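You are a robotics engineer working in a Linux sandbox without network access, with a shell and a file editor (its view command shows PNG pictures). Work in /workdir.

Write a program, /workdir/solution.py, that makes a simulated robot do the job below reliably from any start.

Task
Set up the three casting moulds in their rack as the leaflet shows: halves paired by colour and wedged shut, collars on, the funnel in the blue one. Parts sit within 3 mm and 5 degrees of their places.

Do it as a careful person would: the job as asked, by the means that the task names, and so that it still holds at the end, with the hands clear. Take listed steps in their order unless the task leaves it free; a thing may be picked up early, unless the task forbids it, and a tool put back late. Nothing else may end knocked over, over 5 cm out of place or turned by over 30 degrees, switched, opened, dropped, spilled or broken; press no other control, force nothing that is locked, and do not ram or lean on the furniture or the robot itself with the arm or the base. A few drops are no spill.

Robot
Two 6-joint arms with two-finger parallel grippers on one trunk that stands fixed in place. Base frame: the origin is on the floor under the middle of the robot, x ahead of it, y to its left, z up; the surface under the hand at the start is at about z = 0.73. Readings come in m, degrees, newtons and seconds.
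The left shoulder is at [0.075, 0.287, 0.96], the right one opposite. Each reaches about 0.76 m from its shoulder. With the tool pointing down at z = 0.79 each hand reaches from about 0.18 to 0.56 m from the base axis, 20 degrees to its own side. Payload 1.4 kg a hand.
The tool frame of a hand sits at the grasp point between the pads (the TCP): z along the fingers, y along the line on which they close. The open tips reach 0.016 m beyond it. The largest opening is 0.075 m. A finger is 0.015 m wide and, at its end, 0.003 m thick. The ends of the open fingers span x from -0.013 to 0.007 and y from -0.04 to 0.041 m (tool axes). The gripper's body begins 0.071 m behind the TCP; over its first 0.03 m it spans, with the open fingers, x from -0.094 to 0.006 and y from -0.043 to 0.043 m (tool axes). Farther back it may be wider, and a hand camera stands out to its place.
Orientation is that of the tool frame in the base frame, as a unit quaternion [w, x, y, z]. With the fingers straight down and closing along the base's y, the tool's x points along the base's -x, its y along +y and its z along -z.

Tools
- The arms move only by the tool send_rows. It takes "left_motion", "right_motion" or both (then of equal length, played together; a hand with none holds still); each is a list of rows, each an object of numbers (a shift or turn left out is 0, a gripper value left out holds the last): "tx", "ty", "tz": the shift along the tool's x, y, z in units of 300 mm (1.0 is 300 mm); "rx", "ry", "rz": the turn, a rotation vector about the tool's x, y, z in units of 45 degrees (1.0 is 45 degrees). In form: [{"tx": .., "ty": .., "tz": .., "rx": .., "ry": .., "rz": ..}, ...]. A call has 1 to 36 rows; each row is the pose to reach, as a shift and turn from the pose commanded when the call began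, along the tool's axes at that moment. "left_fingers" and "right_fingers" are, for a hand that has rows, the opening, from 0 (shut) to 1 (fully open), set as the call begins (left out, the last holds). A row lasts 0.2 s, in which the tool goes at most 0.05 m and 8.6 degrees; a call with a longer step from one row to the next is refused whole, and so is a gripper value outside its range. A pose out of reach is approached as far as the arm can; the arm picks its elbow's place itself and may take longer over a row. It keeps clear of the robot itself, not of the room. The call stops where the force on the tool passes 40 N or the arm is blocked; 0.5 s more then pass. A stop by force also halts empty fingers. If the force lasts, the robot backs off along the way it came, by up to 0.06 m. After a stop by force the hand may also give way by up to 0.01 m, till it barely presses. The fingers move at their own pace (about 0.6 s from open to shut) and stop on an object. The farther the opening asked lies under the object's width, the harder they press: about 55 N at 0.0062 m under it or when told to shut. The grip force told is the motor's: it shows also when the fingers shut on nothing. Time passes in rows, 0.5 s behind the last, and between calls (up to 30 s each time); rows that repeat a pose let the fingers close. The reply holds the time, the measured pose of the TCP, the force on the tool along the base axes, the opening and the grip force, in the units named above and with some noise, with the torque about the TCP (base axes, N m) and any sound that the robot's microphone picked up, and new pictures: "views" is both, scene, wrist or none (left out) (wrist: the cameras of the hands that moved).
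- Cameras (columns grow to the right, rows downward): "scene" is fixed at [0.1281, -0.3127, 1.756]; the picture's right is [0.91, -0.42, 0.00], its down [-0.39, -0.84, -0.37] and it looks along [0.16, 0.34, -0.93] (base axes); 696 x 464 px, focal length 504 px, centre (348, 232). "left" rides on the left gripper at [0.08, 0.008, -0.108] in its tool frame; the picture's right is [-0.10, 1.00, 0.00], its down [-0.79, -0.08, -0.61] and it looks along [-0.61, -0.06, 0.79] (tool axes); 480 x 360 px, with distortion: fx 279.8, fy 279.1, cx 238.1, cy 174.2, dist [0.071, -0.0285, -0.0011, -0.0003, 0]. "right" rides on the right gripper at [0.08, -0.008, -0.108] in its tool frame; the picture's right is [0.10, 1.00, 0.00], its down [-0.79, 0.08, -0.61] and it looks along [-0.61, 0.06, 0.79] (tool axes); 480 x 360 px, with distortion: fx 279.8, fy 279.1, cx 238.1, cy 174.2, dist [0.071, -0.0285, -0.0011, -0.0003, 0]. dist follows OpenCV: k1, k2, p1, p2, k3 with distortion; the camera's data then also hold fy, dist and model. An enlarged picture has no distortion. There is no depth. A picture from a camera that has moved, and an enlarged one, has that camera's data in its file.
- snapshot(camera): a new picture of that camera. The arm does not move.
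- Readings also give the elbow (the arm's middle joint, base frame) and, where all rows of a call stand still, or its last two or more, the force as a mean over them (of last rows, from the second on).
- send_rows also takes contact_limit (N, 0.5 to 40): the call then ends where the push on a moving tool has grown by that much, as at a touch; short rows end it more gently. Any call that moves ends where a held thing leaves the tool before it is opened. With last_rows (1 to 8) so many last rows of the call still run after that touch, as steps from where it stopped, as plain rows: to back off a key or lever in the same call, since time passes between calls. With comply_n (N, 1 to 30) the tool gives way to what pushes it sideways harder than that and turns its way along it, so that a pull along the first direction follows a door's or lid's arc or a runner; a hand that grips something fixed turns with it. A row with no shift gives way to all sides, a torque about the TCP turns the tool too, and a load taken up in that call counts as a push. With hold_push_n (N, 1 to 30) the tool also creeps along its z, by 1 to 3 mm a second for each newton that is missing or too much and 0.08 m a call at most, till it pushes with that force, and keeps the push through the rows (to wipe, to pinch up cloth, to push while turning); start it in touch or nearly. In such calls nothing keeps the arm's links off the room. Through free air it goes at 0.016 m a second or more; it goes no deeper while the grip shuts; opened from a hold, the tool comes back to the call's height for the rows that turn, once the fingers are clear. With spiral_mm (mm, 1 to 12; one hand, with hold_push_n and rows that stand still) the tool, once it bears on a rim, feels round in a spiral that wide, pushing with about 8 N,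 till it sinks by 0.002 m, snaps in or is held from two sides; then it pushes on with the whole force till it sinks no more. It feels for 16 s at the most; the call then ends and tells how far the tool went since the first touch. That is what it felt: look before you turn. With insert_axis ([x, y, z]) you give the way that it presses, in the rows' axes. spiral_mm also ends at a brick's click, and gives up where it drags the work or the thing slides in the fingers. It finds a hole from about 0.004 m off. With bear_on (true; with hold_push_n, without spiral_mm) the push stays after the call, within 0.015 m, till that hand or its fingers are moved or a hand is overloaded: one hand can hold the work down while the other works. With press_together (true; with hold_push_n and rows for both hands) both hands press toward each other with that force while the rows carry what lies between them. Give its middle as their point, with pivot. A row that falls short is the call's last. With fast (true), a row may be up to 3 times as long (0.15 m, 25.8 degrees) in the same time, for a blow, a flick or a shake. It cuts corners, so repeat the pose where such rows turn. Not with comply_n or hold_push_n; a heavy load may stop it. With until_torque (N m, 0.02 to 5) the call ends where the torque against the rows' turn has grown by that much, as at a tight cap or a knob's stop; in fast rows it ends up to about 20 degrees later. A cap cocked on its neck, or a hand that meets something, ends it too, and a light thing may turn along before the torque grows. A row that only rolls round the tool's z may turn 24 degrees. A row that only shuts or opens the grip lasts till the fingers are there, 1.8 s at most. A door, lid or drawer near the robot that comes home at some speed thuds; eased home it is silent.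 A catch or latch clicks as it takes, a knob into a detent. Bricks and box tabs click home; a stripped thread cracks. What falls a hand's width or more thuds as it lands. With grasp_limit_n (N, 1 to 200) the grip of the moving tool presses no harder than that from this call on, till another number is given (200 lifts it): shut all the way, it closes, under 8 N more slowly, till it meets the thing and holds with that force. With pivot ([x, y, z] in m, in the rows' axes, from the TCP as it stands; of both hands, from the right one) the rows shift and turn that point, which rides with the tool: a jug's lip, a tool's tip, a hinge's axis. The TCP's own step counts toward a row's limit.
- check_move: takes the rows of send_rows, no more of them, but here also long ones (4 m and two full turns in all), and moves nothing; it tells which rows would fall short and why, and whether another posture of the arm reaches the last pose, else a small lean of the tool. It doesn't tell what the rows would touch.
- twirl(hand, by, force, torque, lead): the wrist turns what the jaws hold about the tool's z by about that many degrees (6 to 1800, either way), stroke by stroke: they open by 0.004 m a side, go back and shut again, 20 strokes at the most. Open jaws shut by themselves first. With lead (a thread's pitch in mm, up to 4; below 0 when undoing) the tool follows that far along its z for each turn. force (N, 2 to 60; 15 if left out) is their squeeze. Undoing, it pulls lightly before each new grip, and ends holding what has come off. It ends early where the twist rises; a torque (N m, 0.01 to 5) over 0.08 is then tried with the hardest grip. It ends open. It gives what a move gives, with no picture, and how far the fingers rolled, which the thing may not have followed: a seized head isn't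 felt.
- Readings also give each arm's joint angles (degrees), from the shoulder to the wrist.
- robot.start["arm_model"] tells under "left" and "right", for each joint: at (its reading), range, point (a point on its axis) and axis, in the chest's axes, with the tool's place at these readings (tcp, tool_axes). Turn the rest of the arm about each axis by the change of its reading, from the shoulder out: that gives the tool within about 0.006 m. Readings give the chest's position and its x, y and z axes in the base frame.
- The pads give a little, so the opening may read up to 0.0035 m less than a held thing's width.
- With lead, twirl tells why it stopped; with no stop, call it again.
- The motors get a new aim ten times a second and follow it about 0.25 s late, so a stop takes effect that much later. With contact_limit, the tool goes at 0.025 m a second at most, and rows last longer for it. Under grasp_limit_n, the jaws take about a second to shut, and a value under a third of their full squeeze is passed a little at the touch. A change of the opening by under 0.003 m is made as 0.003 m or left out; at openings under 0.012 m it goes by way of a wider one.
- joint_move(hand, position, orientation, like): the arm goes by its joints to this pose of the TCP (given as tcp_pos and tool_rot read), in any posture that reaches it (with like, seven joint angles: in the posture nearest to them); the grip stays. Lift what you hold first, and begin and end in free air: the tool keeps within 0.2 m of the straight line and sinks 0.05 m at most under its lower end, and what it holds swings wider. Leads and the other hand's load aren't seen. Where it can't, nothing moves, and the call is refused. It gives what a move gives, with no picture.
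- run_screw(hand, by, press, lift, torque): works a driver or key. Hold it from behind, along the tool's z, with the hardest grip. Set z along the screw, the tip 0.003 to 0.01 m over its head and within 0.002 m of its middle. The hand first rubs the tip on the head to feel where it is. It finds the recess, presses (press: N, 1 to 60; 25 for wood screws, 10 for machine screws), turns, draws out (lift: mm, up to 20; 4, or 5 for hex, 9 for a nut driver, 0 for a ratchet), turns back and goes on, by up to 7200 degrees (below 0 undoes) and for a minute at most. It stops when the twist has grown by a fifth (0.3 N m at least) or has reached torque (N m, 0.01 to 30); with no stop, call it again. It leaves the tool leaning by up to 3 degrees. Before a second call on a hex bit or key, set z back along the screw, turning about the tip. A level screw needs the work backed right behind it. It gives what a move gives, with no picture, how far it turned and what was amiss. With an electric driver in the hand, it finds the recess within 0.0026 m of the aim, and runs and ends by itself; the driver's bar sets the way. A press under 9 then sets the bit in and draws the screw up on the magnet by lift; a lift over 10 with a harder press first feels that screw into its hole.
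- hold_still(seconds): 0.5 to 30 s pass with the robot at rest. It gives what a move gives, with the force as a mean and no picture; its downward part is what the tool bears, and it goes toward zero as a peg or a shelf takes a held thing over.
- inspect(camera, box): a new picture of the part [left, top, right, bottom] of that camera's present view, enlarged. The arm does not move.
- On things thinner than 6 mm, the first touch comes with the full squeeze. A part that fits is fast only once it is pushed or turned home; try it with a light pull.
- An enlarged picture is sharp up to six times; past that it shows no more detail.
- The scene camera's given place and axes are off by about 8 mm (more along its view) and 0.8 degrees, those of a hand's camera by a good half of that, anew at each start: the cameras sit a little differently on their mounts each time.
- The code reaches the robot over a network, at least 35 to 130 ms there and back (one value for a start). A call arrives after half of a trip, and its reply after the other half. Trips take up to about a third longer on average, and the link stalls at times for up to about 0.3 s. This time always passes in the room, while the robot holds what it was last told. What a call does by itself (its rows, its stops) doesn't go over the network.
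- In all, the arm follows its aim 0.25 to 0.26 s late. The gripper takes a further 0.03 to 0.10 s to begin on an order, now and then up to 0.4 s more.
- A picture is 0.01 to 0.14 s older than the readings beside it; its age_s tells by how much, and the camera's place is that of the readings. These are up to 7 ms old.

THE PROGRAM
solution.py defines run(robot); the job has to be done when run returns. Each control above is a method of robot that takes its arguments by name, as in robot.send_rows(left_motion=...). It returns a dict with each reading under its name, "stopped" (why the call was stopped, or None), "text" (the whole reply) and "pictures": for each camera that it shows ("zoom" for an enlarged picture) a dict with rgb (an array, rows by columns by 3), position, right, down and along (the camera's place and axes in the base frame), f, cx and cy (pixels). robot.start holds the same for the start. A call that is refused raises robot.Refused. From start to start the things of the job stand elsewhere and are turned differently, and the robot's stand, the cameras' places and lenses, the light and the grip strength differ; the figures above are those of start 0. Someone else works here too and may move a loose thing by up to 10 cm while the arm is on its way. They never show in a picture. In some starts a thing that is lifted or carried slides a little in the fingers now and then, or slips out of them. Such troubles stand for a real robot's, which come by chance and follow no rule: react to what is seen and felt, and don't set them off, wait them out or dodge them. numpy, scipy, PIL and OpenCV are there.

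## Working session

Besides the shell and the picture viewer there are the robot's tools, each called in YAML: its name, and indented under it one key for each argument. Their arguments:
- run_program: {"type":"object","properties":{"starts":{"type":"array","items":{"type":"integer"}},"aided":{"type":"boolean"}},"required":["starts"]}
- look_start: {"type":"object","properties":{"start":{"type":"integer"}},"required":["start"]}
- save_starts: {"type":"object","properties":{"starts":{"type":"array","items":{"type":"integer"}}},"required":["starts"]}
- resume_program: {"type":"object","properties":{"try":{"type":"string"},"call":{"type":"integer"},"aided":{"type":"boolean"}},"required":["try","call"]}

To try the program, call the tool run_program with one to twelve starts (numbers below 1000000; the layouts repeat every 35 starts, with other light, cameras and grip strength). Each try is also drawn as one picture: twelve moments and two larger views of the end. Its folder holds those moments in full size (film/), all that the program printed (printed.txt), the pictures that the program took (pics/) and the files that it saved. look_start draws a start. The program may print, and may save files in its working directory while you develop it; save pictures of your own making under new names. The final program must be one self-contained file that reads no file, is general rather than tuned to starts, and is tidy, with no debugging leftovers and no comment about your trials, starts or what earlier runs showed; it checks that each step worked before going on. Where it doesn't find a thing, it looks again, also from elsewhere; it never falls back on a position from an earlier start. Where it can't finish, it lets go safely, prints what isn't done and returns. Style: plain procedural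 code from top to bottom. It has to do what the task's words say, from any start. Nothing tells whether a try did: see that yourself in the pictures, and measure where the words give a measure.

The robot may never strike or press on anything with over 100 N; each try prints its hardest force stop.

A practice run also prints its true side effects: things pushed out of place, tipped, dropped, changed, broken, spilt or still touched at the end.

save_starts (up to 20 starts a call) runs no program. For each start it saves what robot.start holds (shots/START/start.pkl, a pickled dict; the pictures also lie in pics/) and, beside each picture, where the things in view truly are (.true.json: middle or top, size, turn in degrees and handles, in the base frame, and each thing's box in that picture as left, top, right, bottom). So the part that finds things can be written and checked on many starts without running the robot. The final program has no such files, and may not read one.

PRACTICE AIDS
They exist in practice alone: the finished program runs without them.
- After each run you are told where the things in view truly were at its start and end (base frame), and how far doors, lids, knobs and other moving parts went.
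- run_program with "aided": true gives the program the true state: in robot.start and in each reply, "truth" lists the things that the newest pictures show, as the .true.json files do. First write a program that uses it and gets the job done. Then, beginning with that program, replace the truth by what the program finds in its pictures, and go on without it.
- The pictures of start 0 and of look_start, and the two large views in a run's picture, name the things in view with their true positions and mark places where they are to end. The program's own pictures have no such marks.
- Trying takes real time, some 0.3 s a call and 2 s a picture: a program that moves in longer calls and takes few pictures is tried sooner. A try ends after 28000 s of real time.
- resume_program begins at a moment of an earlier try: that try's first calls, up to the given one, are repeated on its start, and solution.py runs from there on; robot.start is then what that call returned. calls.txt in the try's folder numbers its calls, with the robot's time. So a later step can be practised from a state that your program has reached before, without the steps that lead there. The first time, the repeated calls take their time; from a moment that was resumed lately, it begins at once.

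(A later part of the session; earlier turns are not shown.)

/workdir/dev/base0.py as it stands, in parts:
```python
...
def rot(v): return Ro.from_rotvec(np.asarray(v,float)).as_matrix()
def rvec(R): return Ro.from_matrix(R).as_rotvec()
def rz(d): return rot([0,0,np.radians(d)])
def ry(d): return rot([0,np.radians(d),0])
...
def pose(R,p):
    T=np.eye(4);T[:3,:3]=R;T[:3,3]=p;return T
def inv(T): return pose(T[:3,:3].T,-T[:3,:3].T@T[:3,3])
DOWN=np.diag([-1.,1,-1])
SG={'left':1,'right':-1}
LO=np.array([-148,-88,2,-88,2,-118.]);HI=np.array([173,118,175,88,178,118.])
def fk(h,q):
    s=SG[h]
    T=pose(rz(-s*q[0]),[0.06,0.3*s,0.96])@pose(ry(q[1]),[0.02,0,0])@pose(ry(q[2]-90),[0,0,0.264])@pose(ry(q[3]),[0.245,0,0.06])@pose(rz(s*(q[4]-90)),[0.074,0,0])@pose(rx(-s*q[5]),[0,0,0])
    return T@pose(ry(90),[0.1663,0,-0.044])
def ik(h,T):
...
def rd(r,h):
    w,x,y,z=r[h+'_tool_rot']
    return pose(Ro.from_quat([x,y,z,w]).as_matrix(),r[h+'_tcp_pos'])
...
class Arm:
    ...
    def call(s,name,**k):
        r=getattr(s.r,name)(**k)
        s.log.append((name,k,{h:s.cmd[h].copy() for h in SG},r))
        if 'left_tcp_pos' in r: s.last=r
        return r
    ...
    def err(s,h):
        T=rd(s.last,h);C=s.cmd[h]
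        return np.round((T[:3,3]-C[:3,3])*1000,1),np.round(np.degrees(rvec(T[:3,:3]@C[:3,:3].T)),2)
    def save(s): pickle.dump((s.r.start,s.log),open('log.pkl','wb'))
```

```bash
cd /workdir; cat >> dev/base0.py <<'E'
def ok(h,T,m=3):
    q=ik(h,T)
    return q is not None and (q>LO+m).all() and (q<HI-m).all()
def play(A,h,Ts,hold=0,**k):
    while Ts:
        part,Ts=Ts[:33],Ts[33:]
        rows=[]
        for T in part:
            D=inv(A.cmd[h])@T
            rows.append(dict(zip(('tx','ty','tz','rx','ry','rz'),map(float,np.r_[D[:3,3]/0.3,np.degrees(rvec(D[:3,:3]))/45]))))
        kk={h+'_motion':rows}
        if not Ts: rows+=[rows[-1]]*hold;kk.update(k)
        A.cmd[h]=part[-1].copy()
        r=A.call('send_rows',**kk)
        if r['stopped'] or 'out of reach' in r['text']: print('PROBLEM',r['stopped'],[l for l in r['text'].split('\n') if 'reach' in l])
    return r
def jpath(h,q0,q1):
    n=1
    while True:
        Ts=[fk(h,q0+(q1-q0)*k/n) for k in range(n+1)]
        if all(np.linalg.norm(a[:3,3]-b[:3,3])<0.045 and np.linalg.norm(rvec(a[:3,:3].T@b[:3,:3]))<np.radians(8.2) for a,b in zip(Ts,Ts[1:])): return Ts[1:]
        n+=1
def jgo(A,h,T,**k): return play(A,h,jpath(h,ik(h,A.cmd[h]),ik(h,T)),**k)
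def camT(h):
    s=SG[h];a=np.array([-0.61,-0.06*s,0.79]);a/=np.linalg.norm(a);r=np.array([-0.1*s,1,0]);r-=a*(a@r);r/=np.linalg.norm(r)
    return pose(np.c_[r,np.cross(a,r),a],[0.08,0.008*s,-0.108])
E
cat > dev/e2.py <<'E'
def lookpose(h,tg,az,el,dist):
    # tool pose that puts tg in the upper middle of the picture
    d=np.array([np.cos(np.radians(az))*np.cos(np.radians(el)),np.sin(np.radians(az))*np.cos(np.radians(el)),-np.sin(np.radians(el))])
    C=camT(h);v=C[:3,:3]@np.array([0,-0.3,1]);v/=np.linalg.norm(v)
    R0=Ro.align_vectors([d],[v])[0].as_matrix();best=None
    for roll in range(0,360,10):
        R=rot(d*np.radians(roll))@R0
        T=pose(R,np.array(tg)-d*dist-R@C[:3,3])
        if ok(h,T,4) and T[2,3]>0.865 and (T@[0,0,-0.1,1])[2]>0.9 and (T@[-0.1,0,-0.07,1])[2]>0.87 and T[0,3]<0.52 and (T@C)[2,3]>0.87:
            sc=R[2,2]
            if best is None or sc<best[0]: best=(sc,T)
    return best and best[1]
def zoomat(A,h,tg,size):
    p=A.last['pictures'][h];v=np.array(tg)-p['position'];z=v@p['along']
    u=p['cx']+p['f']*(v@p['right'])/z;w=p['cy']+p['f']*(v@p['down'])/z;s=p['f']*size/z/2
    A.call('inspect',camera=h,box=[int(max(0,u-s*4/3)),int(max(0,w-s)),int(min(480,u+s*4/3)),int(min(360,w+s))])
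def run(robot):
    A=Arm(robot)
    jgo(A,'right',pose(rz(-40)@ry(-20)@DOWN,[0.3,-0.45,1.05]))
    jobs=[('left',(.392,.352,.79),.11,[(-60,40),(-20,55),(20,80),(70,45),(110,45),(-90,60)]),('left',(.277,.398,.79),.11,[(130,40),(-50,40),(41,60),(0,85)]),('left',(.438,.233,.79),.11,[(-10,45),(-30,65),(-110,60)]),('left',(.25,.244,.755),.07,[(-60,35),(0,85)]),('left',(.206,.105,.77),.12,[(-90,35),(-90,60),(-130,45),(-50,45),(0,88)]),('left',(.369,.15,.77),.15,[(-90,35),(-90,60),(-50,50),(-130,50),(0,85)]),
    ('right',(.352,-.36,.77),.1,[(0,35),(0,60),(0,88),(-80,35)]),('right',(.25,-.335,.755),.08,[(0,88),(-70,45)]),('right',(.403,-.271,.79),.11,[(50,45),(-40,50),(-130,55)]),('right',(.324,-.21,.79),.11,[(60,40),(-115,50)]),('right',(.369,-.09,.77),.15,[(90,35),(90,60),(50,50),(130,50)])]
    for h,tg,size,views in jobs:
        if h=='right' and A.cmd['left'][1,3]<.45: jgo(A,'left',pose(rz(40)@ry(-20)@DOWN,[0.3,0.5,1.05]))
        for az,el in views:
            for dist in (.2,.23,.26,.3):
                T=lookpose(h,tg,az,el,dist)
                if T is not None:break
            if T is None: print('no',tg,az,el);continue
            q0,q1=ik(h,A.cmd[h]),ik(h,T)
            if min(t[2,3] for t in jpath(h,q0,q1))<0.86:
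                qm=(q0+q1)/2;qm[1]-=15;play(A,h,jpath(h,q0,qm))
            r=jgo(A,h,T,hold=2,views='wrist');print(len(A.log)-1,h,tg,az,el,dist,*A.err(h))
            zoomat(A,h,tg,size)
    A.save()
E
cat dev/base0.py dev/e2.py > solution.py
```

```text
(no output)
```

run_program:
  starts: [0]
  aided: true

```text
start 0: the program ran to its end; ended at 121 s after 83 calls; force stops 0; side effects: none; picture: runs/007_start0/film.png
truly, at the start (base frame, m): blue-striped mould half middle [0.438, 0.233, 0.784], turned 79.0 degrees; blue-striped mould half middle [0.276, -0.083, 0.784], turned -89.0 degrees; wooden wedge middle [0.206, 0.105, 0.777], turned -90.0 degrees; pouring collar middle [0.25, 0.244, 0.755], turned -77.0 degrees; green-striped mould half middle [0.392, 0.352, 0.784], turned -159.0 degrees; green-striped mould half middle [0.403, -0.271, 0.784], turned -42.0 degrees; wooden wedge middle [0.206, 0.03, 0.777], turned -90.0 degrees; pouring collar middle [0.258, 0.167, 0.755], turned 140.0 degrees; yellow-striped mould half middle [0.277, 0.398, 0.784], turned 41.0 degrees; yellow-striped mould half middle [0.324, -0.21, 0.784], turned -27.0 degrees; wooden wedge middle [0.206, -0.045, 0.777], turned -90.0 degrees; pouring collar middle [0.25, -0.256, 0.755], turned -115.0 degrees; slip funnel middle [0.352, -0.36, 0.772], turned 59.0 degrees; casting rack middle [0.369, 0.03, 0.777], turned -90.0 degrees; casting mould board middle [0.325, 0.03, 0.748], turned -90.0 degrees; casting mould leaflet middle [0.643, 0.004, 0.863], turned -81.0 degrees
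truly, at the end (base frame, m): blue-striped mould half middle [0.276, -0.083, 0.784], turned -90.0 degrees; wooden wedge middle [0.206, 0.105, 0.777], turned -90.0 degrees; pouring collar middle [0.25, 0.244, 0.755], turned -77.0 degrees; green-striped mould half middle [0.403, -0.271, 0.784], turned -42.0 degrees; wooden wedge middle [0.206, 0.03, 0.777], turned -90.0 degrees; pouring collar middle [0.258, 0.167, 0.755], turned 140.0 degrees; yellow-striped mould half middle [0.348, -0.176, 0.757], turned -22.0 degrees; wooden wedge middle [0.206, -0.045, 0.777], turned -90.0 degrees; pouring collar middle [0.25, -0.256, 0.755], turned -115.0 degrees; slip funnel middle [0.352, -0.36, 0.772], turned 59.0 degrees; casting rack middle [0.369, 0.03, 0.777], turned -90.0 degrees; casting mould board middle [0.325, 0.03, 0.748], turned -90.0 degrees; casting mould leaflet middle [0.643, 0.004, 0.863], turned -81.0 degrees
 ['left hand out of reach, approached as far as the arm can: row 1 (row 1: joint 4 at its end (1 is at the shoulder); short by 0.04 m and 4.0 degrees)']
52 right (0.352, -0.36, 0.77) 0 35 0.26 [-1.1 -2.2  0.9] [-0.05  0.18 -0.55]
54 right (0.352, -0.36, 0.77) 0 60 0.23 [-2.1 -0.4  1. ] [-0.02 -0.4   0.17]
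56 right (0.352, -0.36, 0.77) 0 88 0.23 [-0.1 -0.9  2.7] [ 0.43 -0.53  0.01]
58 right (0.352, -0.36, 0.77) -80 35 0.26 [-0.6 -0.1 -1.9] [0.22 0.88 0.04]
60 right (0.25, -0.335, 0.755) 0 88 0.26 [-0.3  0.5  0.2] [-0.64 -0.38 -0.16]
62 right (0.25, -0.335, 0.755) -70 45 0.26 [-0.3  0.6  0.2] [ 0.38  0.53 -0.05]
64 right (0.403, -0.271, 0.79) 50 45 0.2 [-2.1 -0.2  0.7] [-0.34  0.35 -0.2 ]
66 right (0.403, -0.271, 0.79) -40 50 0.2 [-1.  -1.2  0.5] [ 0.37 -0.05  0.27]
PROBLEM None ['right hand out of reach, approached as far as the arm can: row 15 (row 15: the arm would meet the other arm; short by 0.003 m and 6.0 degrees)']
68 right (0.403, -0.271, 0.79) -130 55 0.23 [-35.8 -56.9   5.8] [  9.82 -46.67 -71.58]
PROBLEM None ["right hand out of reach, approached as far as the arm can: row 10 (row 10: the arm would meet the robot's body; short by 0.007 m and 7.0 degrees)"]
70 right (0.324, -0.21, 0.79) 60 40 0.23 [ 27.3  40.7 -61.9] [-17.31 -22.66 -48.97]
PROBLEM None ['right hand out of reach, approached as far as the arm can: row 7 (row 7: the arm would meet the other arm; short by 0.004 m and 8.0 degrees)']
72 right (0.324, -0.21, 0.79) -115 50 0.23 [ 20.3 -68.6 -61.9] [  37.12  -71.   -111.96]
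PROBLEM None ["right hand out of reach, approached as far as the arm can: row 5 (row 5: the arm would meet the robot's body; short by 0.006 m and 7.0 degrees)"]
PROBLEM None ["right hand out of reach, approached as far as the arm can: row 1 (row 1: the arm would meet the robot's body; short by 0.012 m and 8.0 degrees)"]
75 right (0.369, -0.09, 0.77) 90 35 0.26 [-46.1 -32.7 -65.2] [-29.79 -28.67 -74.96]
PROBLEM None ['right hand out of reach, approached as far as the arm can: row 1 (row 1: the arm would meet the other arm; short by 0.011 m and 5.0 degrees)']
77 right (0.369, -0.09, 0.77) 90 60 0.23 [ -45.5 -100.2  -66.2] [-10.64 -43.46 -65.01]
PROBLEM None ["right hand out of reach, approached as far as the arm can: row 2 (row 2: the arm would meet the robot's body; short by 0.005 m and 9.0 degrees)"]
79 right (0.369, -0.09, 0.77) 50 50 0.23 [-22.7 -86.6 -62.1] [-29.79 -30.42 -33.18]
81 right (0.369, -0.09, 0.77) 130 50 0.23 [ -42.5 -104.9  -46.5] [-29.75 -28.9  -33.39]
```

```bash
cd /workdir; cat > dev/mont.py <<'E'
import pickle,sys
from PIL import Image,ImageDraw
def mont(ims,out,cols=3,w=480,h=360):
    im=Image.new('RGB',(w*cols,h*((len(ims)+cols-1)//cols)))
    for j,(n,a) in enumerate(ims):
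        a=Image.fromarray(a) if not isinstance(a,Image.Image) else a
        if a.size[0]>w or a.size[1]>h: a=a.copy();a.thumbnail((w,h))
        im.paste(a,(w*(j%cols),h*(j//cols)));ImageDraw.Draw(im).text((w*(j%cols)+3,h*(j//cols)+3),str(n),fill=(255,255,0))
    im.save(out)
E
python3 -c "
exec(open('dev/mont.py').read())
st,log=pickle.load(open('runs/007_start0/log.pkl','rb'))
ims=[(i,l[3]['pictures']['zoom']['rgb']) for i,l in enumerate(log) if l[0]=='inspect']
print(len(ims))
for g in range(0,len(ims),12): mont(ims[g:g+12],f'tmp/m{g//12}.png',4)
"; grep -c . runs/007_start0/printed.txt; grep -E "PROB|no" runs/007_start0/printed.txt
```

```text
40
51
PROBLEM None ["left hand out of reach, approached as far as the arm can: row 6 (row 6: the arm would meet the robot's body; short by 0.005 m and 7.0 degrees)"]
PROBLEM None ['left hand out of reach, approached as far as the arm can: row 10 (row 10: joint 6 at its end (1 is at the shoulder); short by 0.004 m and 8.0 degrees)']
PROBLEM None ['left hand out of reach, approached as far as the arm can: row 8 (row 8: joint 4 at its end (1 is at the shoulder); short by 0.003 m and 7.0 degrees)']
PROBLEM None ['left hand out of reach, approached as far as the arm can: row 1 (row 1: joint 4 at its end (1 is at the shoulder); short by 0.04 m and 4.0 degrees)']
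PROBLEM None ['right hand out of reach, approached as far as the arm can: row 15 (row 15: the arm would meet the other arm; short by 0.003 m and 6.0 degrees)']
PROBLEM None ["right hand out of reach, approached as far as the arm can: row 10 (row 10: the arm would meet the robot's body; short by 0.007 m and 7.0 degrees)"]
PROBLEM None ['right hand out of reach, approached as far as the arm can: row 7 (row 7: the arm would meet the other arm; short by 0.004 m and 8.0 degrees)']
PROBLEM None ["right hand out of reach, approached as far as the arm can: row 5 (row 5: the arm would meet the robot's body; short by 0.006 m and 7.0 degrees)"]
PROBLEM None ["right hand out of reach, approached as far as the arm can: row 1 (row 1: the arm would meet the robot's body; short by 0.012 m and 8.0 degrees)"]
PROBLEM None ['right hand out of reach, approached as far as the arm can: row 1 (row 1: the arm would meet the other arm; short by 0.011 m and 5.0 degrees)']
PROBLEM None ["right hand out of reach, approached as far as the arm can: row 2 (row 2: the arm would meet the robot's body; short by 0.005 m and 9.0 degrees)"]
```

View /workdir/tmp/m0.png

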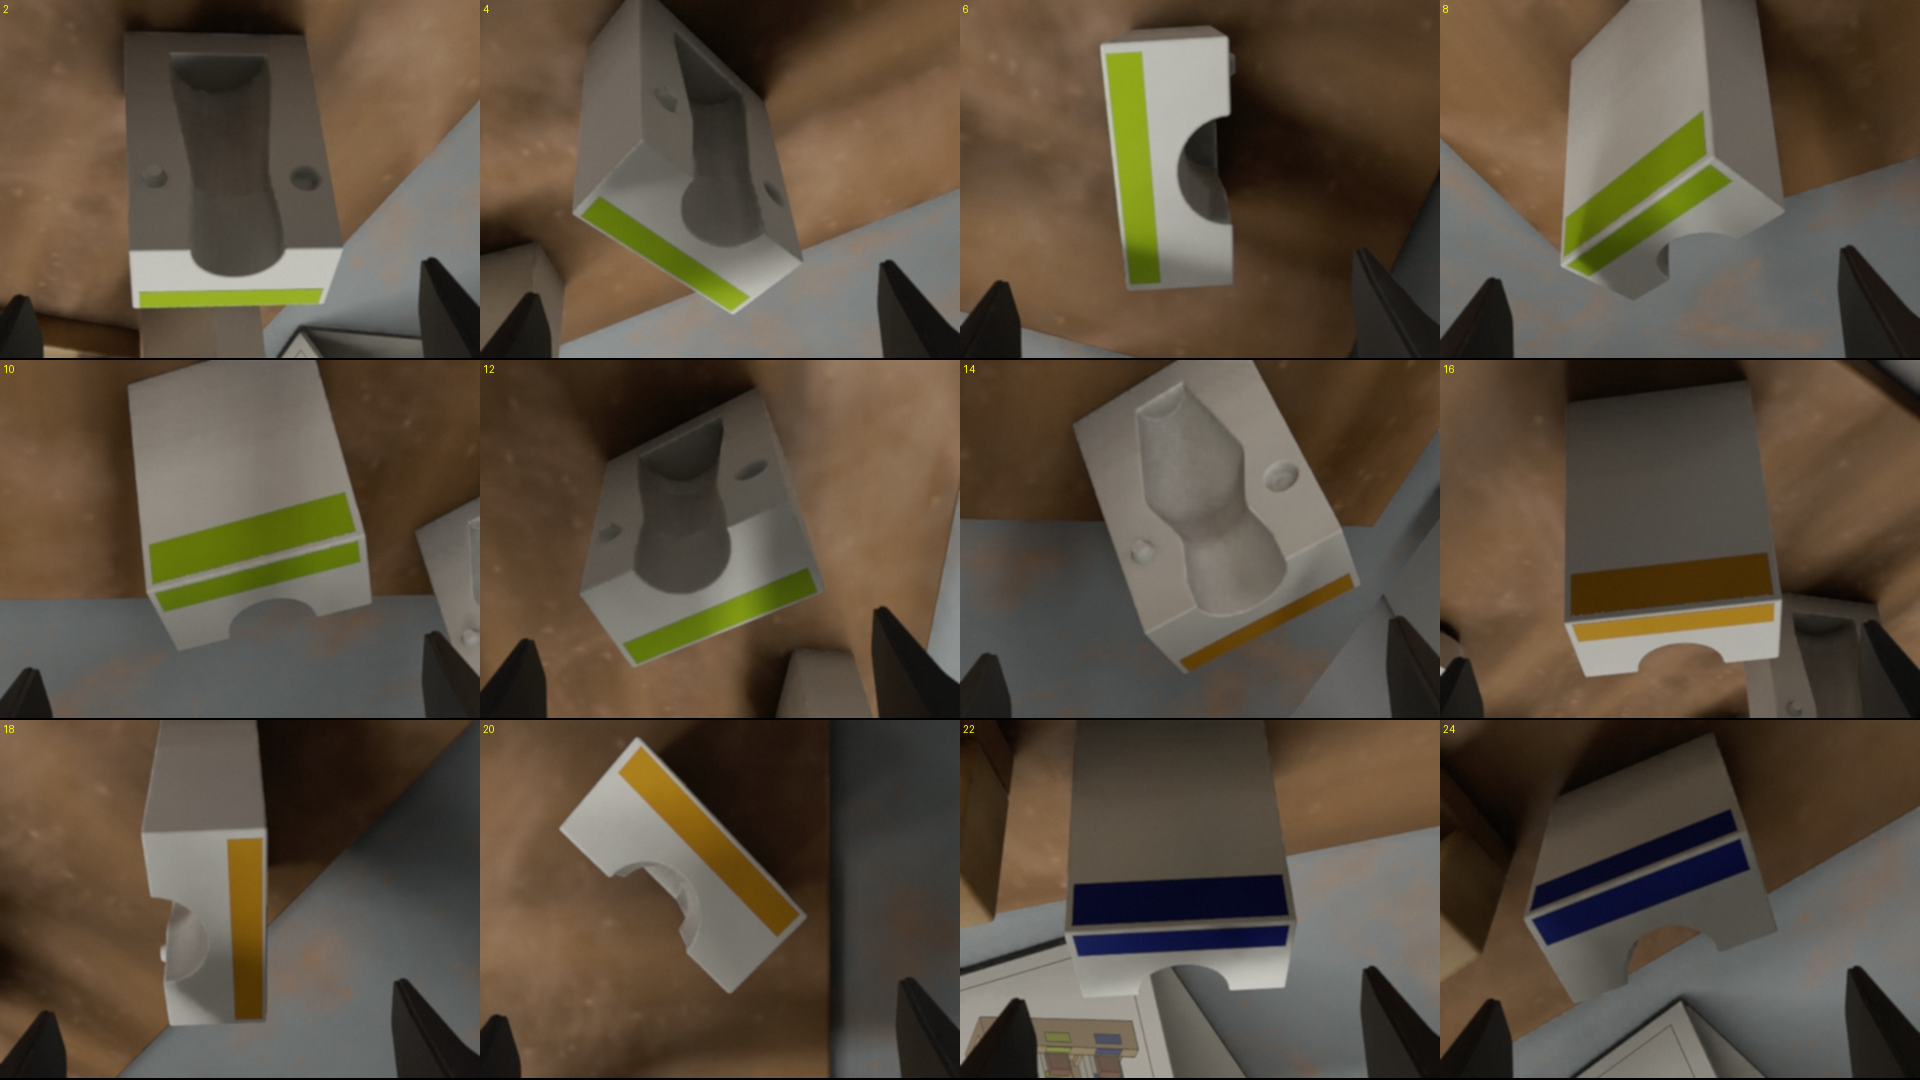

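View /workdir/tmp/m1.png

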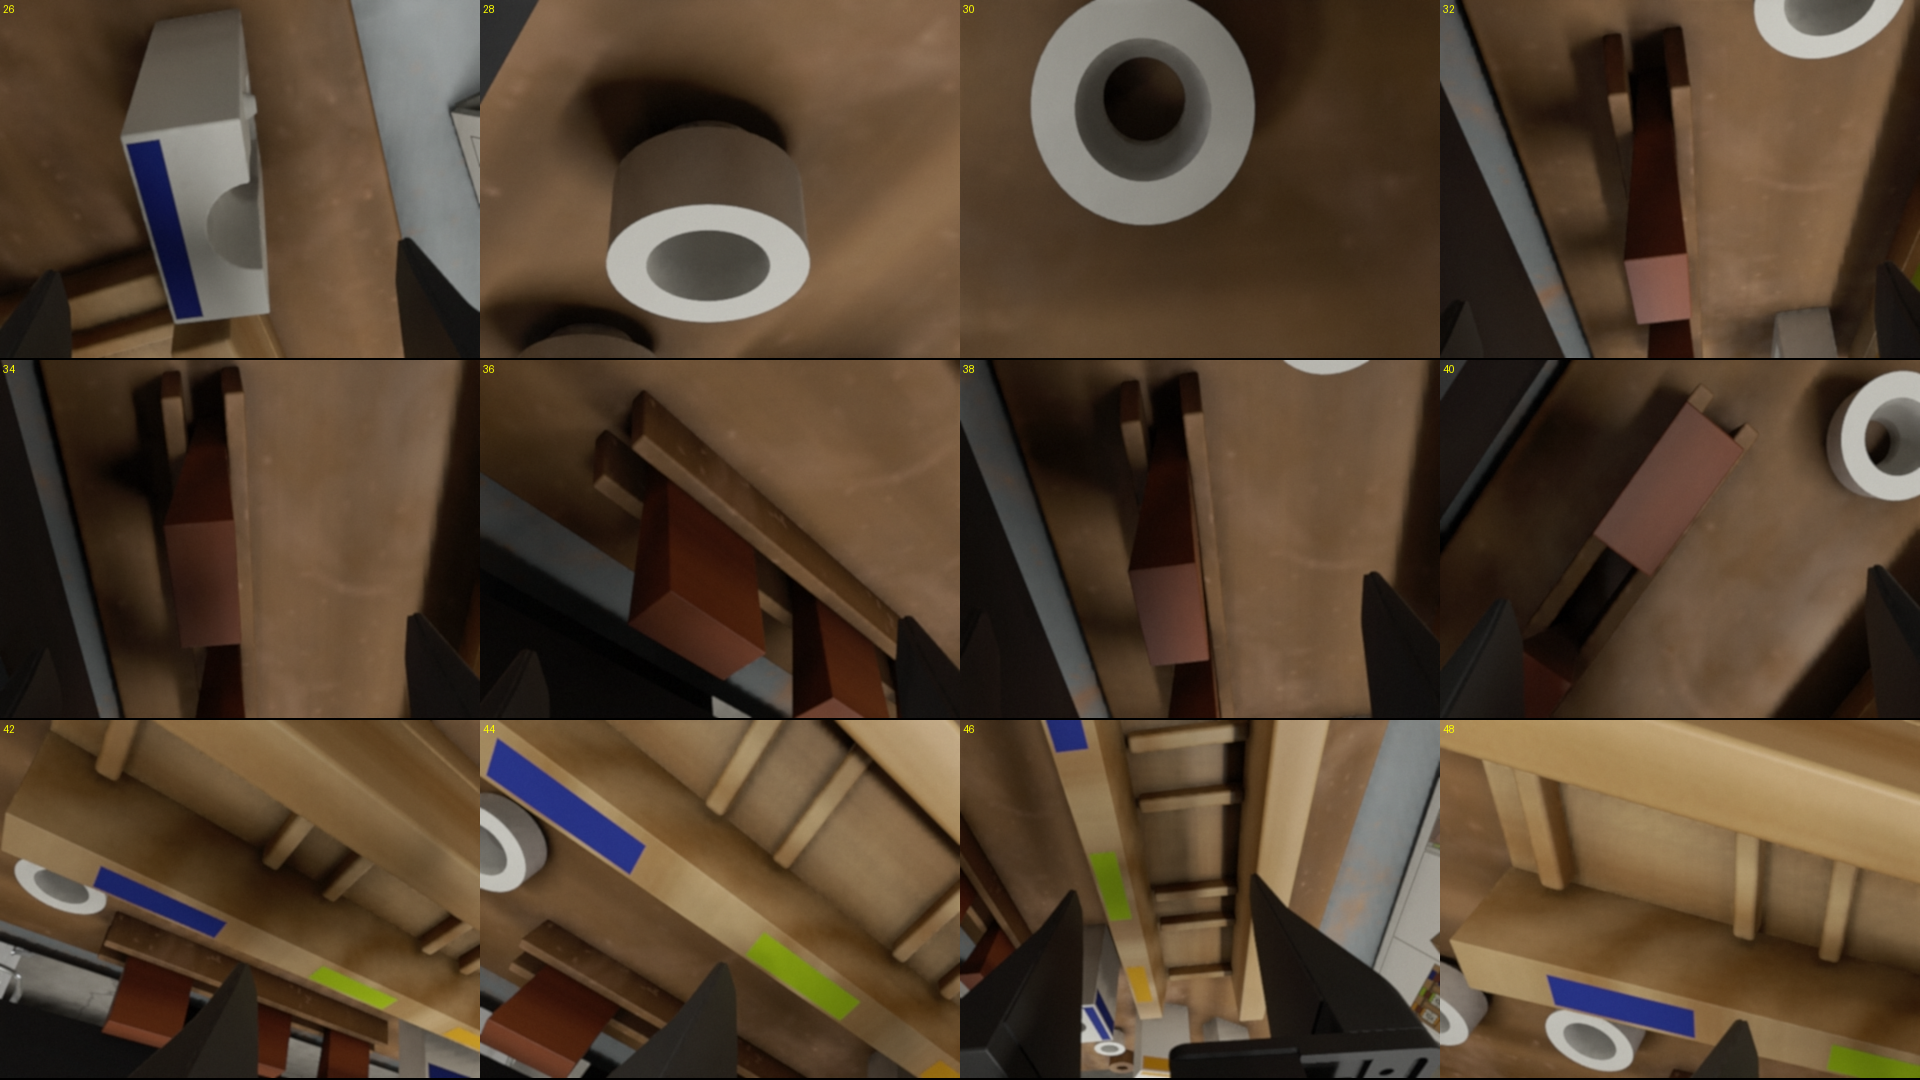

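View /workdir/tmp/m2.png

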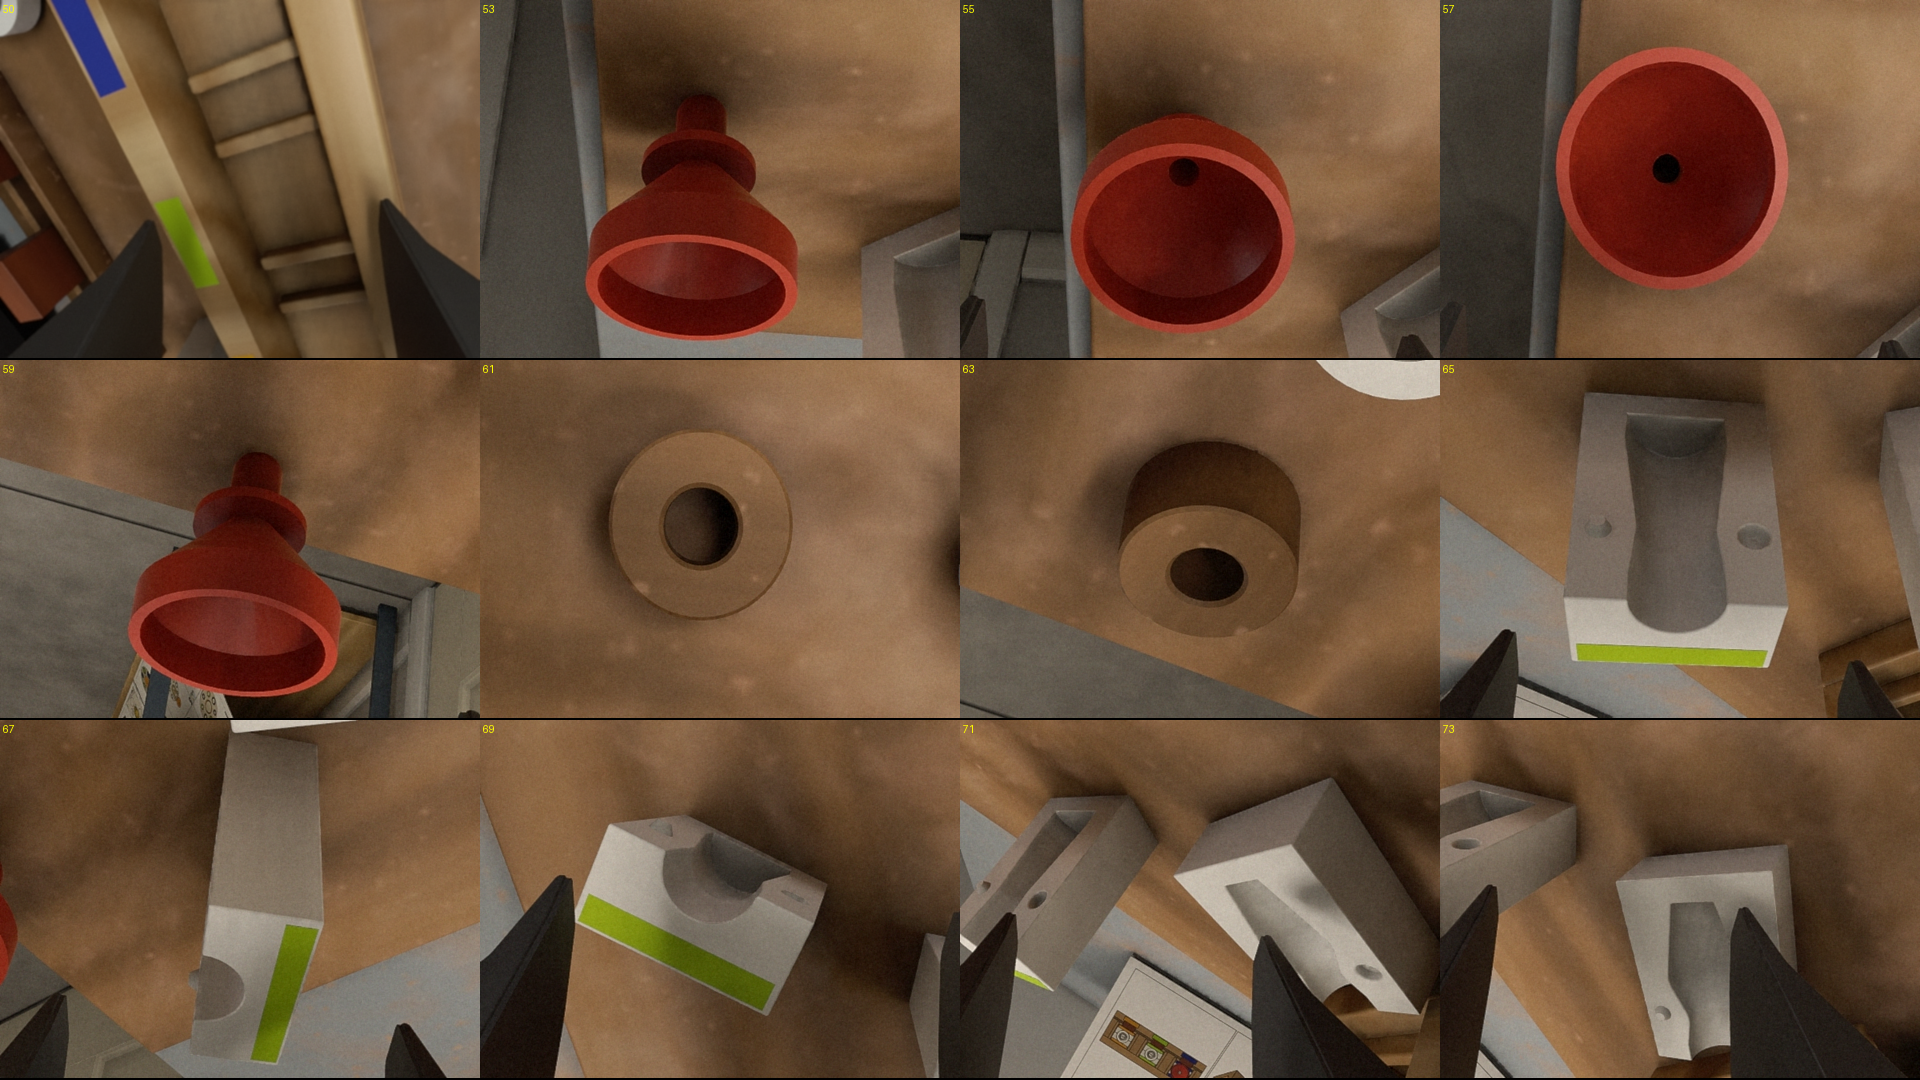

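```bash
cd /workdir; cat > tmp/g1.py <<'E'
exec(open('dev/base0.py').read())
from scipy.optimize import least_squares
C0=pose(np.c_[[0.9392,-0.3433,0],[-0.1619,-0.4431,-0.8817],[0.3027,0.8281,-0.4718]],[0.0478-.369,-0.7075-.08,1.2324-.742])
def pts(tb,tw,hf,ft,fb):
    return [((-.056,-.155,0),(320,438)),((.056,-.155,0),(528,394)),((-.056,-.155,tb),(319,407)),((.056,-.155,tb),(531,365)),((.056,-.155,.07),(540,277)),((.056-tw,-.155,.07),(502,282)),((.056-tw,-.155,tb),(497,372)),((-.056,-.155,hf),(321,335)),((-.056+ft,-.155,hf),(362,329)),((-.056+fb,-.155,tb),(370,398)),((.056,.155,.07),(308,39)),((.056-tw,.155,.07),(275,42)),((-.056,.155,hf),(133,76)),((-.056+ft,.155,hf),(164,71))]
def pr(x,P):
    C=pose(rot(x[:3])@C0[:3,:3],C0[:3,3]+x[3:6]);v=(np.array(P)-C[:3,3])@C[:3,:3]
    return v[:,:2]/v[:,2:]*1739.8+[274.3,223.8]
def f(x):
    P=pts(*x[6:]);return np.r_[(pr(x,[p[0] for p in P])-[p[1] for p in P]).ravel(),x[:3]/.014,x[3:6]/.008]
r=least_squares(f,[0]*6+[.016,.02,.055,.02,.026]);print(r.x,r.fun)
x=r.x;C=pose(rot(x[:3])@C0[:3,:3],C0[:3,3]+x[3:6])
def bp(u,v,z):
    d=C[:3,:3]@[(u-274.3)/1739.8,(v-223.8)/1739.8,1];return C[:3,3]+d*(z-C[2,3])/d[2]
for uv in [(149,93),(174,91),(197,125),(176,128),(204,166),(232,163),(257,204),(232,207),(267,252),(297,248),(328,297),(302,301)]: print(uv,bp(*uv,x[8]))
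E
python3 tmp/g1.py
```

```text
[-0.0147 -0.0092 -0.0045  0.0021  0.0038  0.001   0.0186  0.0198  0.0593  0.0195  0.0256] [-0.8975  1.6857 -0.2995  2.0606  1.1291  0.5477 -0.137  -0.2311 -0.0759 -1.8856  0.9824 -0.0374 -2.0742  0.0642  1.4477 -0.0391 -0.6546 -1.3959 -0.1123 -0.5532 -2.1676 -1.4091  1.2333 -0.5159
  0.9767  0.4247  0.6684  1.2953 -1.0509 -0.6562 -0.3213  0.268   0.4693  0.1208]
(149, 93) [-0.0544  0.1287  0.0593]
(174, 91) [-0.0394  0.1267  0.0593]
(197, 125) [-0.041   0.0775  0.0593]
(176, 128) [-0.0536  0.0775  0.0593]
(204, 166) [-0.0536  0.0267  0.0593]
(232, 163) [-0.0378  0.0252  0.0593]
(257, 204) [-0.0411 -0.0243  0.0593]
(232, 207) [-0.0546 -0.0232  0.0593]
(267, 252) [-0.0536 -0.074   0.0593]
(297, 248) [-0.0379 -0.0751  0.0593]
(328, 297) [-0.0409 -0.1244  0.0593]
(302, 301) [-0.0541 -0.1238  0.0593]
```

```bash
cd /workdir; cat > dev/cal.py <<'E'
# offline geometry calibration helpers
exec(open('/workdir/dev/base0.py').read())
exec(open('/workdir/dev/mont.py').read())
import cv2
from scipy.optimize import least_squares
def view(p,h=None):
    K=dict(p);K['T']=pose(np.c_[p['right'],p['down'],p['along']],p['position'])
    K['T'][:3,:3]=Ro.from_matrix(K['T'][:3,:3]).as_matrix()
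    K['im']=cv2.GaussianBlur(p['rgb'].astype(np.float32),(0,0),0.8);return K
def proj(K,T,P):
    v=(P-T[:3,3])@T[:3,:3];x=v[:,0]/v[:,2];y=v[:,1]/v[:,2]
    if 'dist' in K:
        k1,k2,p1,p2,k3=K['dist'];r=x*x+y*y;r=np.minimum(r,1.3);g=1+k1*r+k2*r*r
        x,y=x*g+2*p1*x*y+p2*(r+2*x*x),y*g+p1*(r+2*y*y)+2*p2*x*y
    return np.c_[x*K['f']+K['cx']-.5,y*K.get('fy',K['f'])+K['cy']-.5],v[:,2]
def prism(poly,y0,y1):
    # polygon in (x,z), ccw, extruded along y; returns edges (a,b,n1,n2), planes
    poly=np.array(poly,float);n=len(poly);E=[];N=[]
    for i in range(n):
        d=poly[(i+1)%n]-poly[i];N.append(np.array([d[1],0,-d[0]])/np.linalg.norm(d))
    V=lambda i,y:np.array([poly[i%n][0],y,poly[i%n][1]])
    Y=np.array([0,1.,0])
    for i in range(n):
        E+=[(V(i,y0),V(i,y1),N[i],N[i-1]),(V(i,y0),V(i+1,y0),N[i],-Y),(V(i,y1),V(i+1,y1),N[i],Y)]
    pl=[np.r_[N[i],-N[i]@V(i,0)] for i in range(n)]+[np.r_[Y,-y1],np.r_[-Y,y0]]
    return E,np.array(pl)
def box(x0,x1,y0,y1,z0,z1): return prism([(x0,z0),(x1,z0),(x1,z1),(x0,z1)],y0,y1)
def decal(pts,n):
    pts=np.array(pts,float);n=np.array(n,float);return [(pts[i],pts[(i+1)%len(pts)],n,n) for i in range(len(pts))],None
def hidden(planes,P,c):
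    d=c-P;a=P@planes[:,:3].T+planes[:,3]+0.0004;b=d@planes[:,:3].T
    with np.errstate(all='ignore'): t=-a/b
    lo=np.where(b<0,t,0).max(1);hi=np.where(b>0,t,1).min(1)
    return np.maximum(lo,0)<np.minimum(hi,1)
def samples(parts,counts=None,sp=0.004):
    E=[e for p in parts for e in p[0]]
    if counts is None: counts=[max(1,int(np.linalg.norm(e[1]-e[0])/sp)) for e in E]
    A=np.array(E);idx=np.repeat(np.arange(len(E)),counts);s=np.concatenate([(np.arange(c)+1)/(c+1) for c in counts])[:,None]
    A=A[idx];return A[:,0]*(1-s)+A[:,1]*s,(A[:,1]-A[:,0])/np.linalg.norm(A[:,1]-A[:,0],axis=1)[:,None],A[:,2],A[:,3],counts
def match(K,T,parts,S,rad,thr=3):
    P,t,n1,n2,_=S;c=T[:3,3];v=c-P;v/=np.linalg.norm(v,axis=1)[:,None]
    a,b=(n1*v).sum(1),(n2*v).sum(1)
    vis=(np.maximum(a,b)>0.12)&(np.minimum(abs(a),abs(b))>0.1)
    for p in parts:
        if p[1] is not None: vis&=~hidden(p[1],P,c)
    uv,z=proj(K,T,P);H,W=K['im'].shape[:2]
    vis&=(z>0.03)&(uv[:,0]>4)&(uv[:,0]<W-5)&(uv[:,1]>4)&(uv[:,1]<H-7)
    i=np.where(vis)[0]
    if len(i)==0: return i,np.zeros((0,2)),np.zeros((0,2))
    d=proj(K,T,P[i]+t[i]*1e-4)[0]-uv[i];d/=np.linalg.norm(d,axis=1)[:,None];n=np.c_[-d[:,1],d[:,0]]
    o=np.arange(-rad-2,rad+3)
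    pr=0
    for s in (-3,-1.5,0,1.5,3):
        q=(uv[i][:,None]+o[None,:,None]*n[:,None]+s*d[:,None]).astype(np.float32)
        pr=pr+cv2.remap(K['im'],q[...,0],q[...,1],cv2.INTER_LINEAR,borderMode=cv2.BORDER_REPLICATE)/5
    g=np.linalg.norm(pr[:,2:]-pr[:,:-2],axis=2)/2
    pk=(g[:,1:-1]>=g[:,:-2])&(g[:,1:-1]>g[:,2:])
    sc=np.where(pk,np.minimum(g[:,1:-1],12)*np.exp(-(o[2:-2]/rad)**2),0);k=sc.argmax(1);r=np.arange(len(i))
    g0,g1,g2=g[r,k],g[r,k+1],g[r,k+2];off=o[k+2]+0.5*(g0-g2)/np.minimum(g0-2*g1+g2,-1e-6)
    good=(sc[r,k]>0)&(g1>thr)
    return i[good],(uv[i]+off[:,None]*n)[good],n[good]
def moved(T,x): return pose(rot(x[:3])@T[:3,:3],rot(x[:3])@T[:3,3]+x[3:6])
def draw(K,T,parts,S,sc=2):
    P,t,n1,n2,_=S;c=T[:3,3];v=c-P
    vis=np.maximum((n1*v).sum(1),(n2*v).sum(1))>0
    for p in parts:
        if p[1] is not None: vis&=~hidden(p[1],P,c)
    uv,z=proj(K,T,P[vis]);im=cv2.resize(K['rgb'],None,fx=sc,fy=sc,interpolation=cv2.INTER_CUBIC)
    for u in uv[z>0.03]:
        if abs(u).max()<5000: cv2.circle(im,(int((u[0]+.5)*sc*8-4),int((u[1]+.5)*sc*8-4)),8,(255,0,255),-1,cv2.LINE_AA,3)
    return im
def joint(views,model,par,free,rads=(12,8,5,3,3,2),verbose=True,sp=.003,sig=(.05,.01)):
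    # views: list of (K,Tcam in model frame); refines poses and the free parameters
    par=dict(par);Ts=[T for K,T in views];T0=list(Ts)
    for rad in rads:
        parts=model(**par);S=samples(parts,sp=sp);J=[];R=[];nv=len(views)
        dP=[(samples(model(**{**par,f:par[f]+1e-5}),S[4])[0]-S[0])/1e-5 for f in free]
        for j,(K,_) in enumerate(views):
            i,m,n=match(K,Ts[j],parts,S,rad);uv=proj(K,Ts[j],S[0][i])[0]
            A=np.zeros((len(i),6*nv+len(free)))
            for k in range(6): A[:,6*j+k]=((proj(K,moved(Ts[j],np.eye(6)[k]*1e-5),S[0][i])[0]-uv)*n).sum(1)/1e-5
            for k in range(len(free)): A[:,6*nv+k]=((proj(K,Ts[j],S[0][i]+dP[k][i]*1e-5)[0]-uv)*n).sum(1)/1e-5
            J.append(A);R.append(((m-uv)*n).sum(1))
        J=np.vstack(J);R=np.concatenate(R);x=np.zeros(J.shape[1]);pri=np.r_[np.tile([1/sig[0]**2]*3+[1/sig[1]**2]*3,nv),[1/.001**2]*len(free)]*(3 if rad>4 else .3)
        for it in range(8):
            w=1/(1+((R-J@x)/max(.6,rad/4))**2)**2
            x=np.linalg.solve((J.T*w)@J+np.diag(pri),(J.T*w)@R)
        Ts=[moved(Ts[j],x[6*j:6*j+6]) for j in range(nv)]
        for k,f in enumerate(free): par[f]+=x[6*nv+k]
    if verbose: print({f:round(float(par[f])*1000,2) for f in free},'n',len(R),'med',np.median(abs(R-J@x)))
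    return par,Ts
def pics(run,idx=None):
    st,log=pickle.load(open(f'/workdir/runs/{run}/log.pkl','rb'))
    return {i:view(list(l[3]['pictures'].values())[0]) for i,l in enumerate(log) if l[3].get('pictures') and (idx is None or i in idx)}
def rack(tb=.018,tw=.02,hf=.06,ft=.02,fb=.0265,hb=.07,x0=-.056,x1=.056,L=.155,pitch=.1,pw=.025,p0=-.054,p1=-.039,ri=.031,ro=.037,rh=.026,r0=-.028,r1=.034,f0=.025,f1=.05):
    P=[box(x0,x1,-L,L,0,tb),box(x1-tw,x1,-L,L,tb,hb),prism([(x0,tb),(x0+fb,tb),(x0+ft,hf),(x0,hf)],-L,L)]
    for c in (-pitch,0,pitch):
        P+=[decal([(p0,c-pw,hf),(p1,c-pw,hf),(p1,c+pw,hf),(p0,c+pw,hf)],(0,0,1)),decal([(x0,c-pw,f0),(x0,c+pw,f0),(x0,c+pw,f1),(x0,c-pw,f1)],(-1,0,0)),box(r0,r1,c+ri,c+ro,tb,rh),box(r0,r1,c-ro,c-ri,tb,rh)]
    return P
def defaults(f):
    import inspect
    return {k:v.default for k,v in inspect.signature(f).parameters.items()}
E
cat > tmp/g2.py <<'E'
exec(open('dev/cal.py').read())
V=pics('006_start0',[1,3,5,7,9,11,13,10,12])
B=pose(np.eye(3),[.369,.03,.742])
par=defaults(rack);parts=rack();S=samples(parts)
mont([(i,draw(K,inv(B)@K['T'],parts,S,1)) for i,K in V.items()],'tmp/a.png')
E
python3 tmp/g2.py
```

```text
(no output)
```

View /workdir/tmp/a.png

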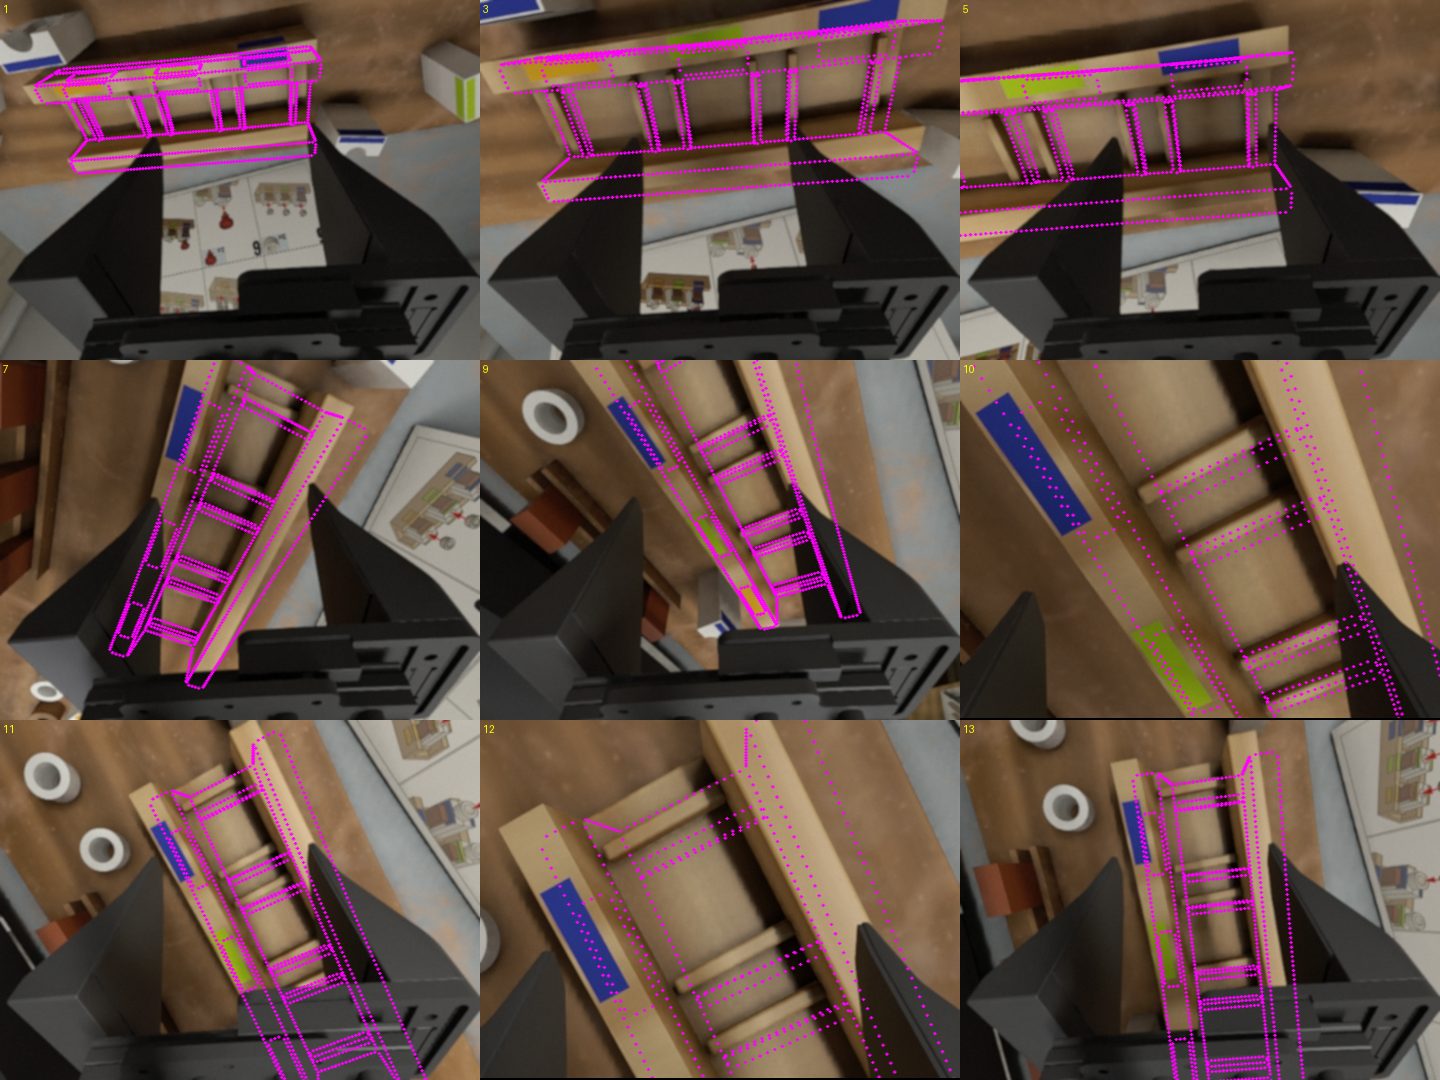

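```bash
cd /workdir; cat > dev/e3.py <<'E'
def zoomat(A,p,tg,size,tag):
    v=np.array(tg)-p['position'];z=v@p['along']
    u=p['cx']+p['f']*(v@p['right'])/z;w=p['cy']+p['f']*(v@p['down'])/z;s=max(39,p['f']*size/z/2)
    if not(0<u<696 and 0<w<464):return
    r=A.call('inspect',camera='scene',box=[int(max(0,u-s*1.5)),int(max(0,w-s)),int(min(696,u+s*1.5)),int(min(464,w+s))])
    r['tag']=tag
def run(robot):
    A=Arm(robot);p=robot.start['pictures']['scene']
    for h in SG: zoomat(A,p,(rd(robot.start,h)@[-.02,0,-.08,1])[:3],.26,'hand '+h)
    for h in SG:
        jgo(A,h,fk(h,np.array([10.,-5,95,80,90,0])),hold=2,views='wrist')
    for h in SG:
        jgo(A,h,fk(h,np.array([-50.,-20,100,80,90,0])))
    r=A.call('snapshot',camera='scene')
    seen={}
    for t in r['truth']:
        n=t['name']
        if 'leaflet' in n or 'board' in n: continue
        seen[n]=seen.get(n,0)+1
        if 'rack' in n:
            zoomat(A,p,t['centre'],.3,t)
            for s in (-1,1): zoomat(A,p,np.array(t['centre'])+rz(t['yaw'])@[s*.1,0,0],.13,t)
        elif seen[n]==1 or 'wedge' in n or t['tilt']: zoomat(A,p,t['centre'],.11,t)
    A.save()
E
cat dev/base0.py dev/e3.py > solution.py
```

```text
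(no output)
```

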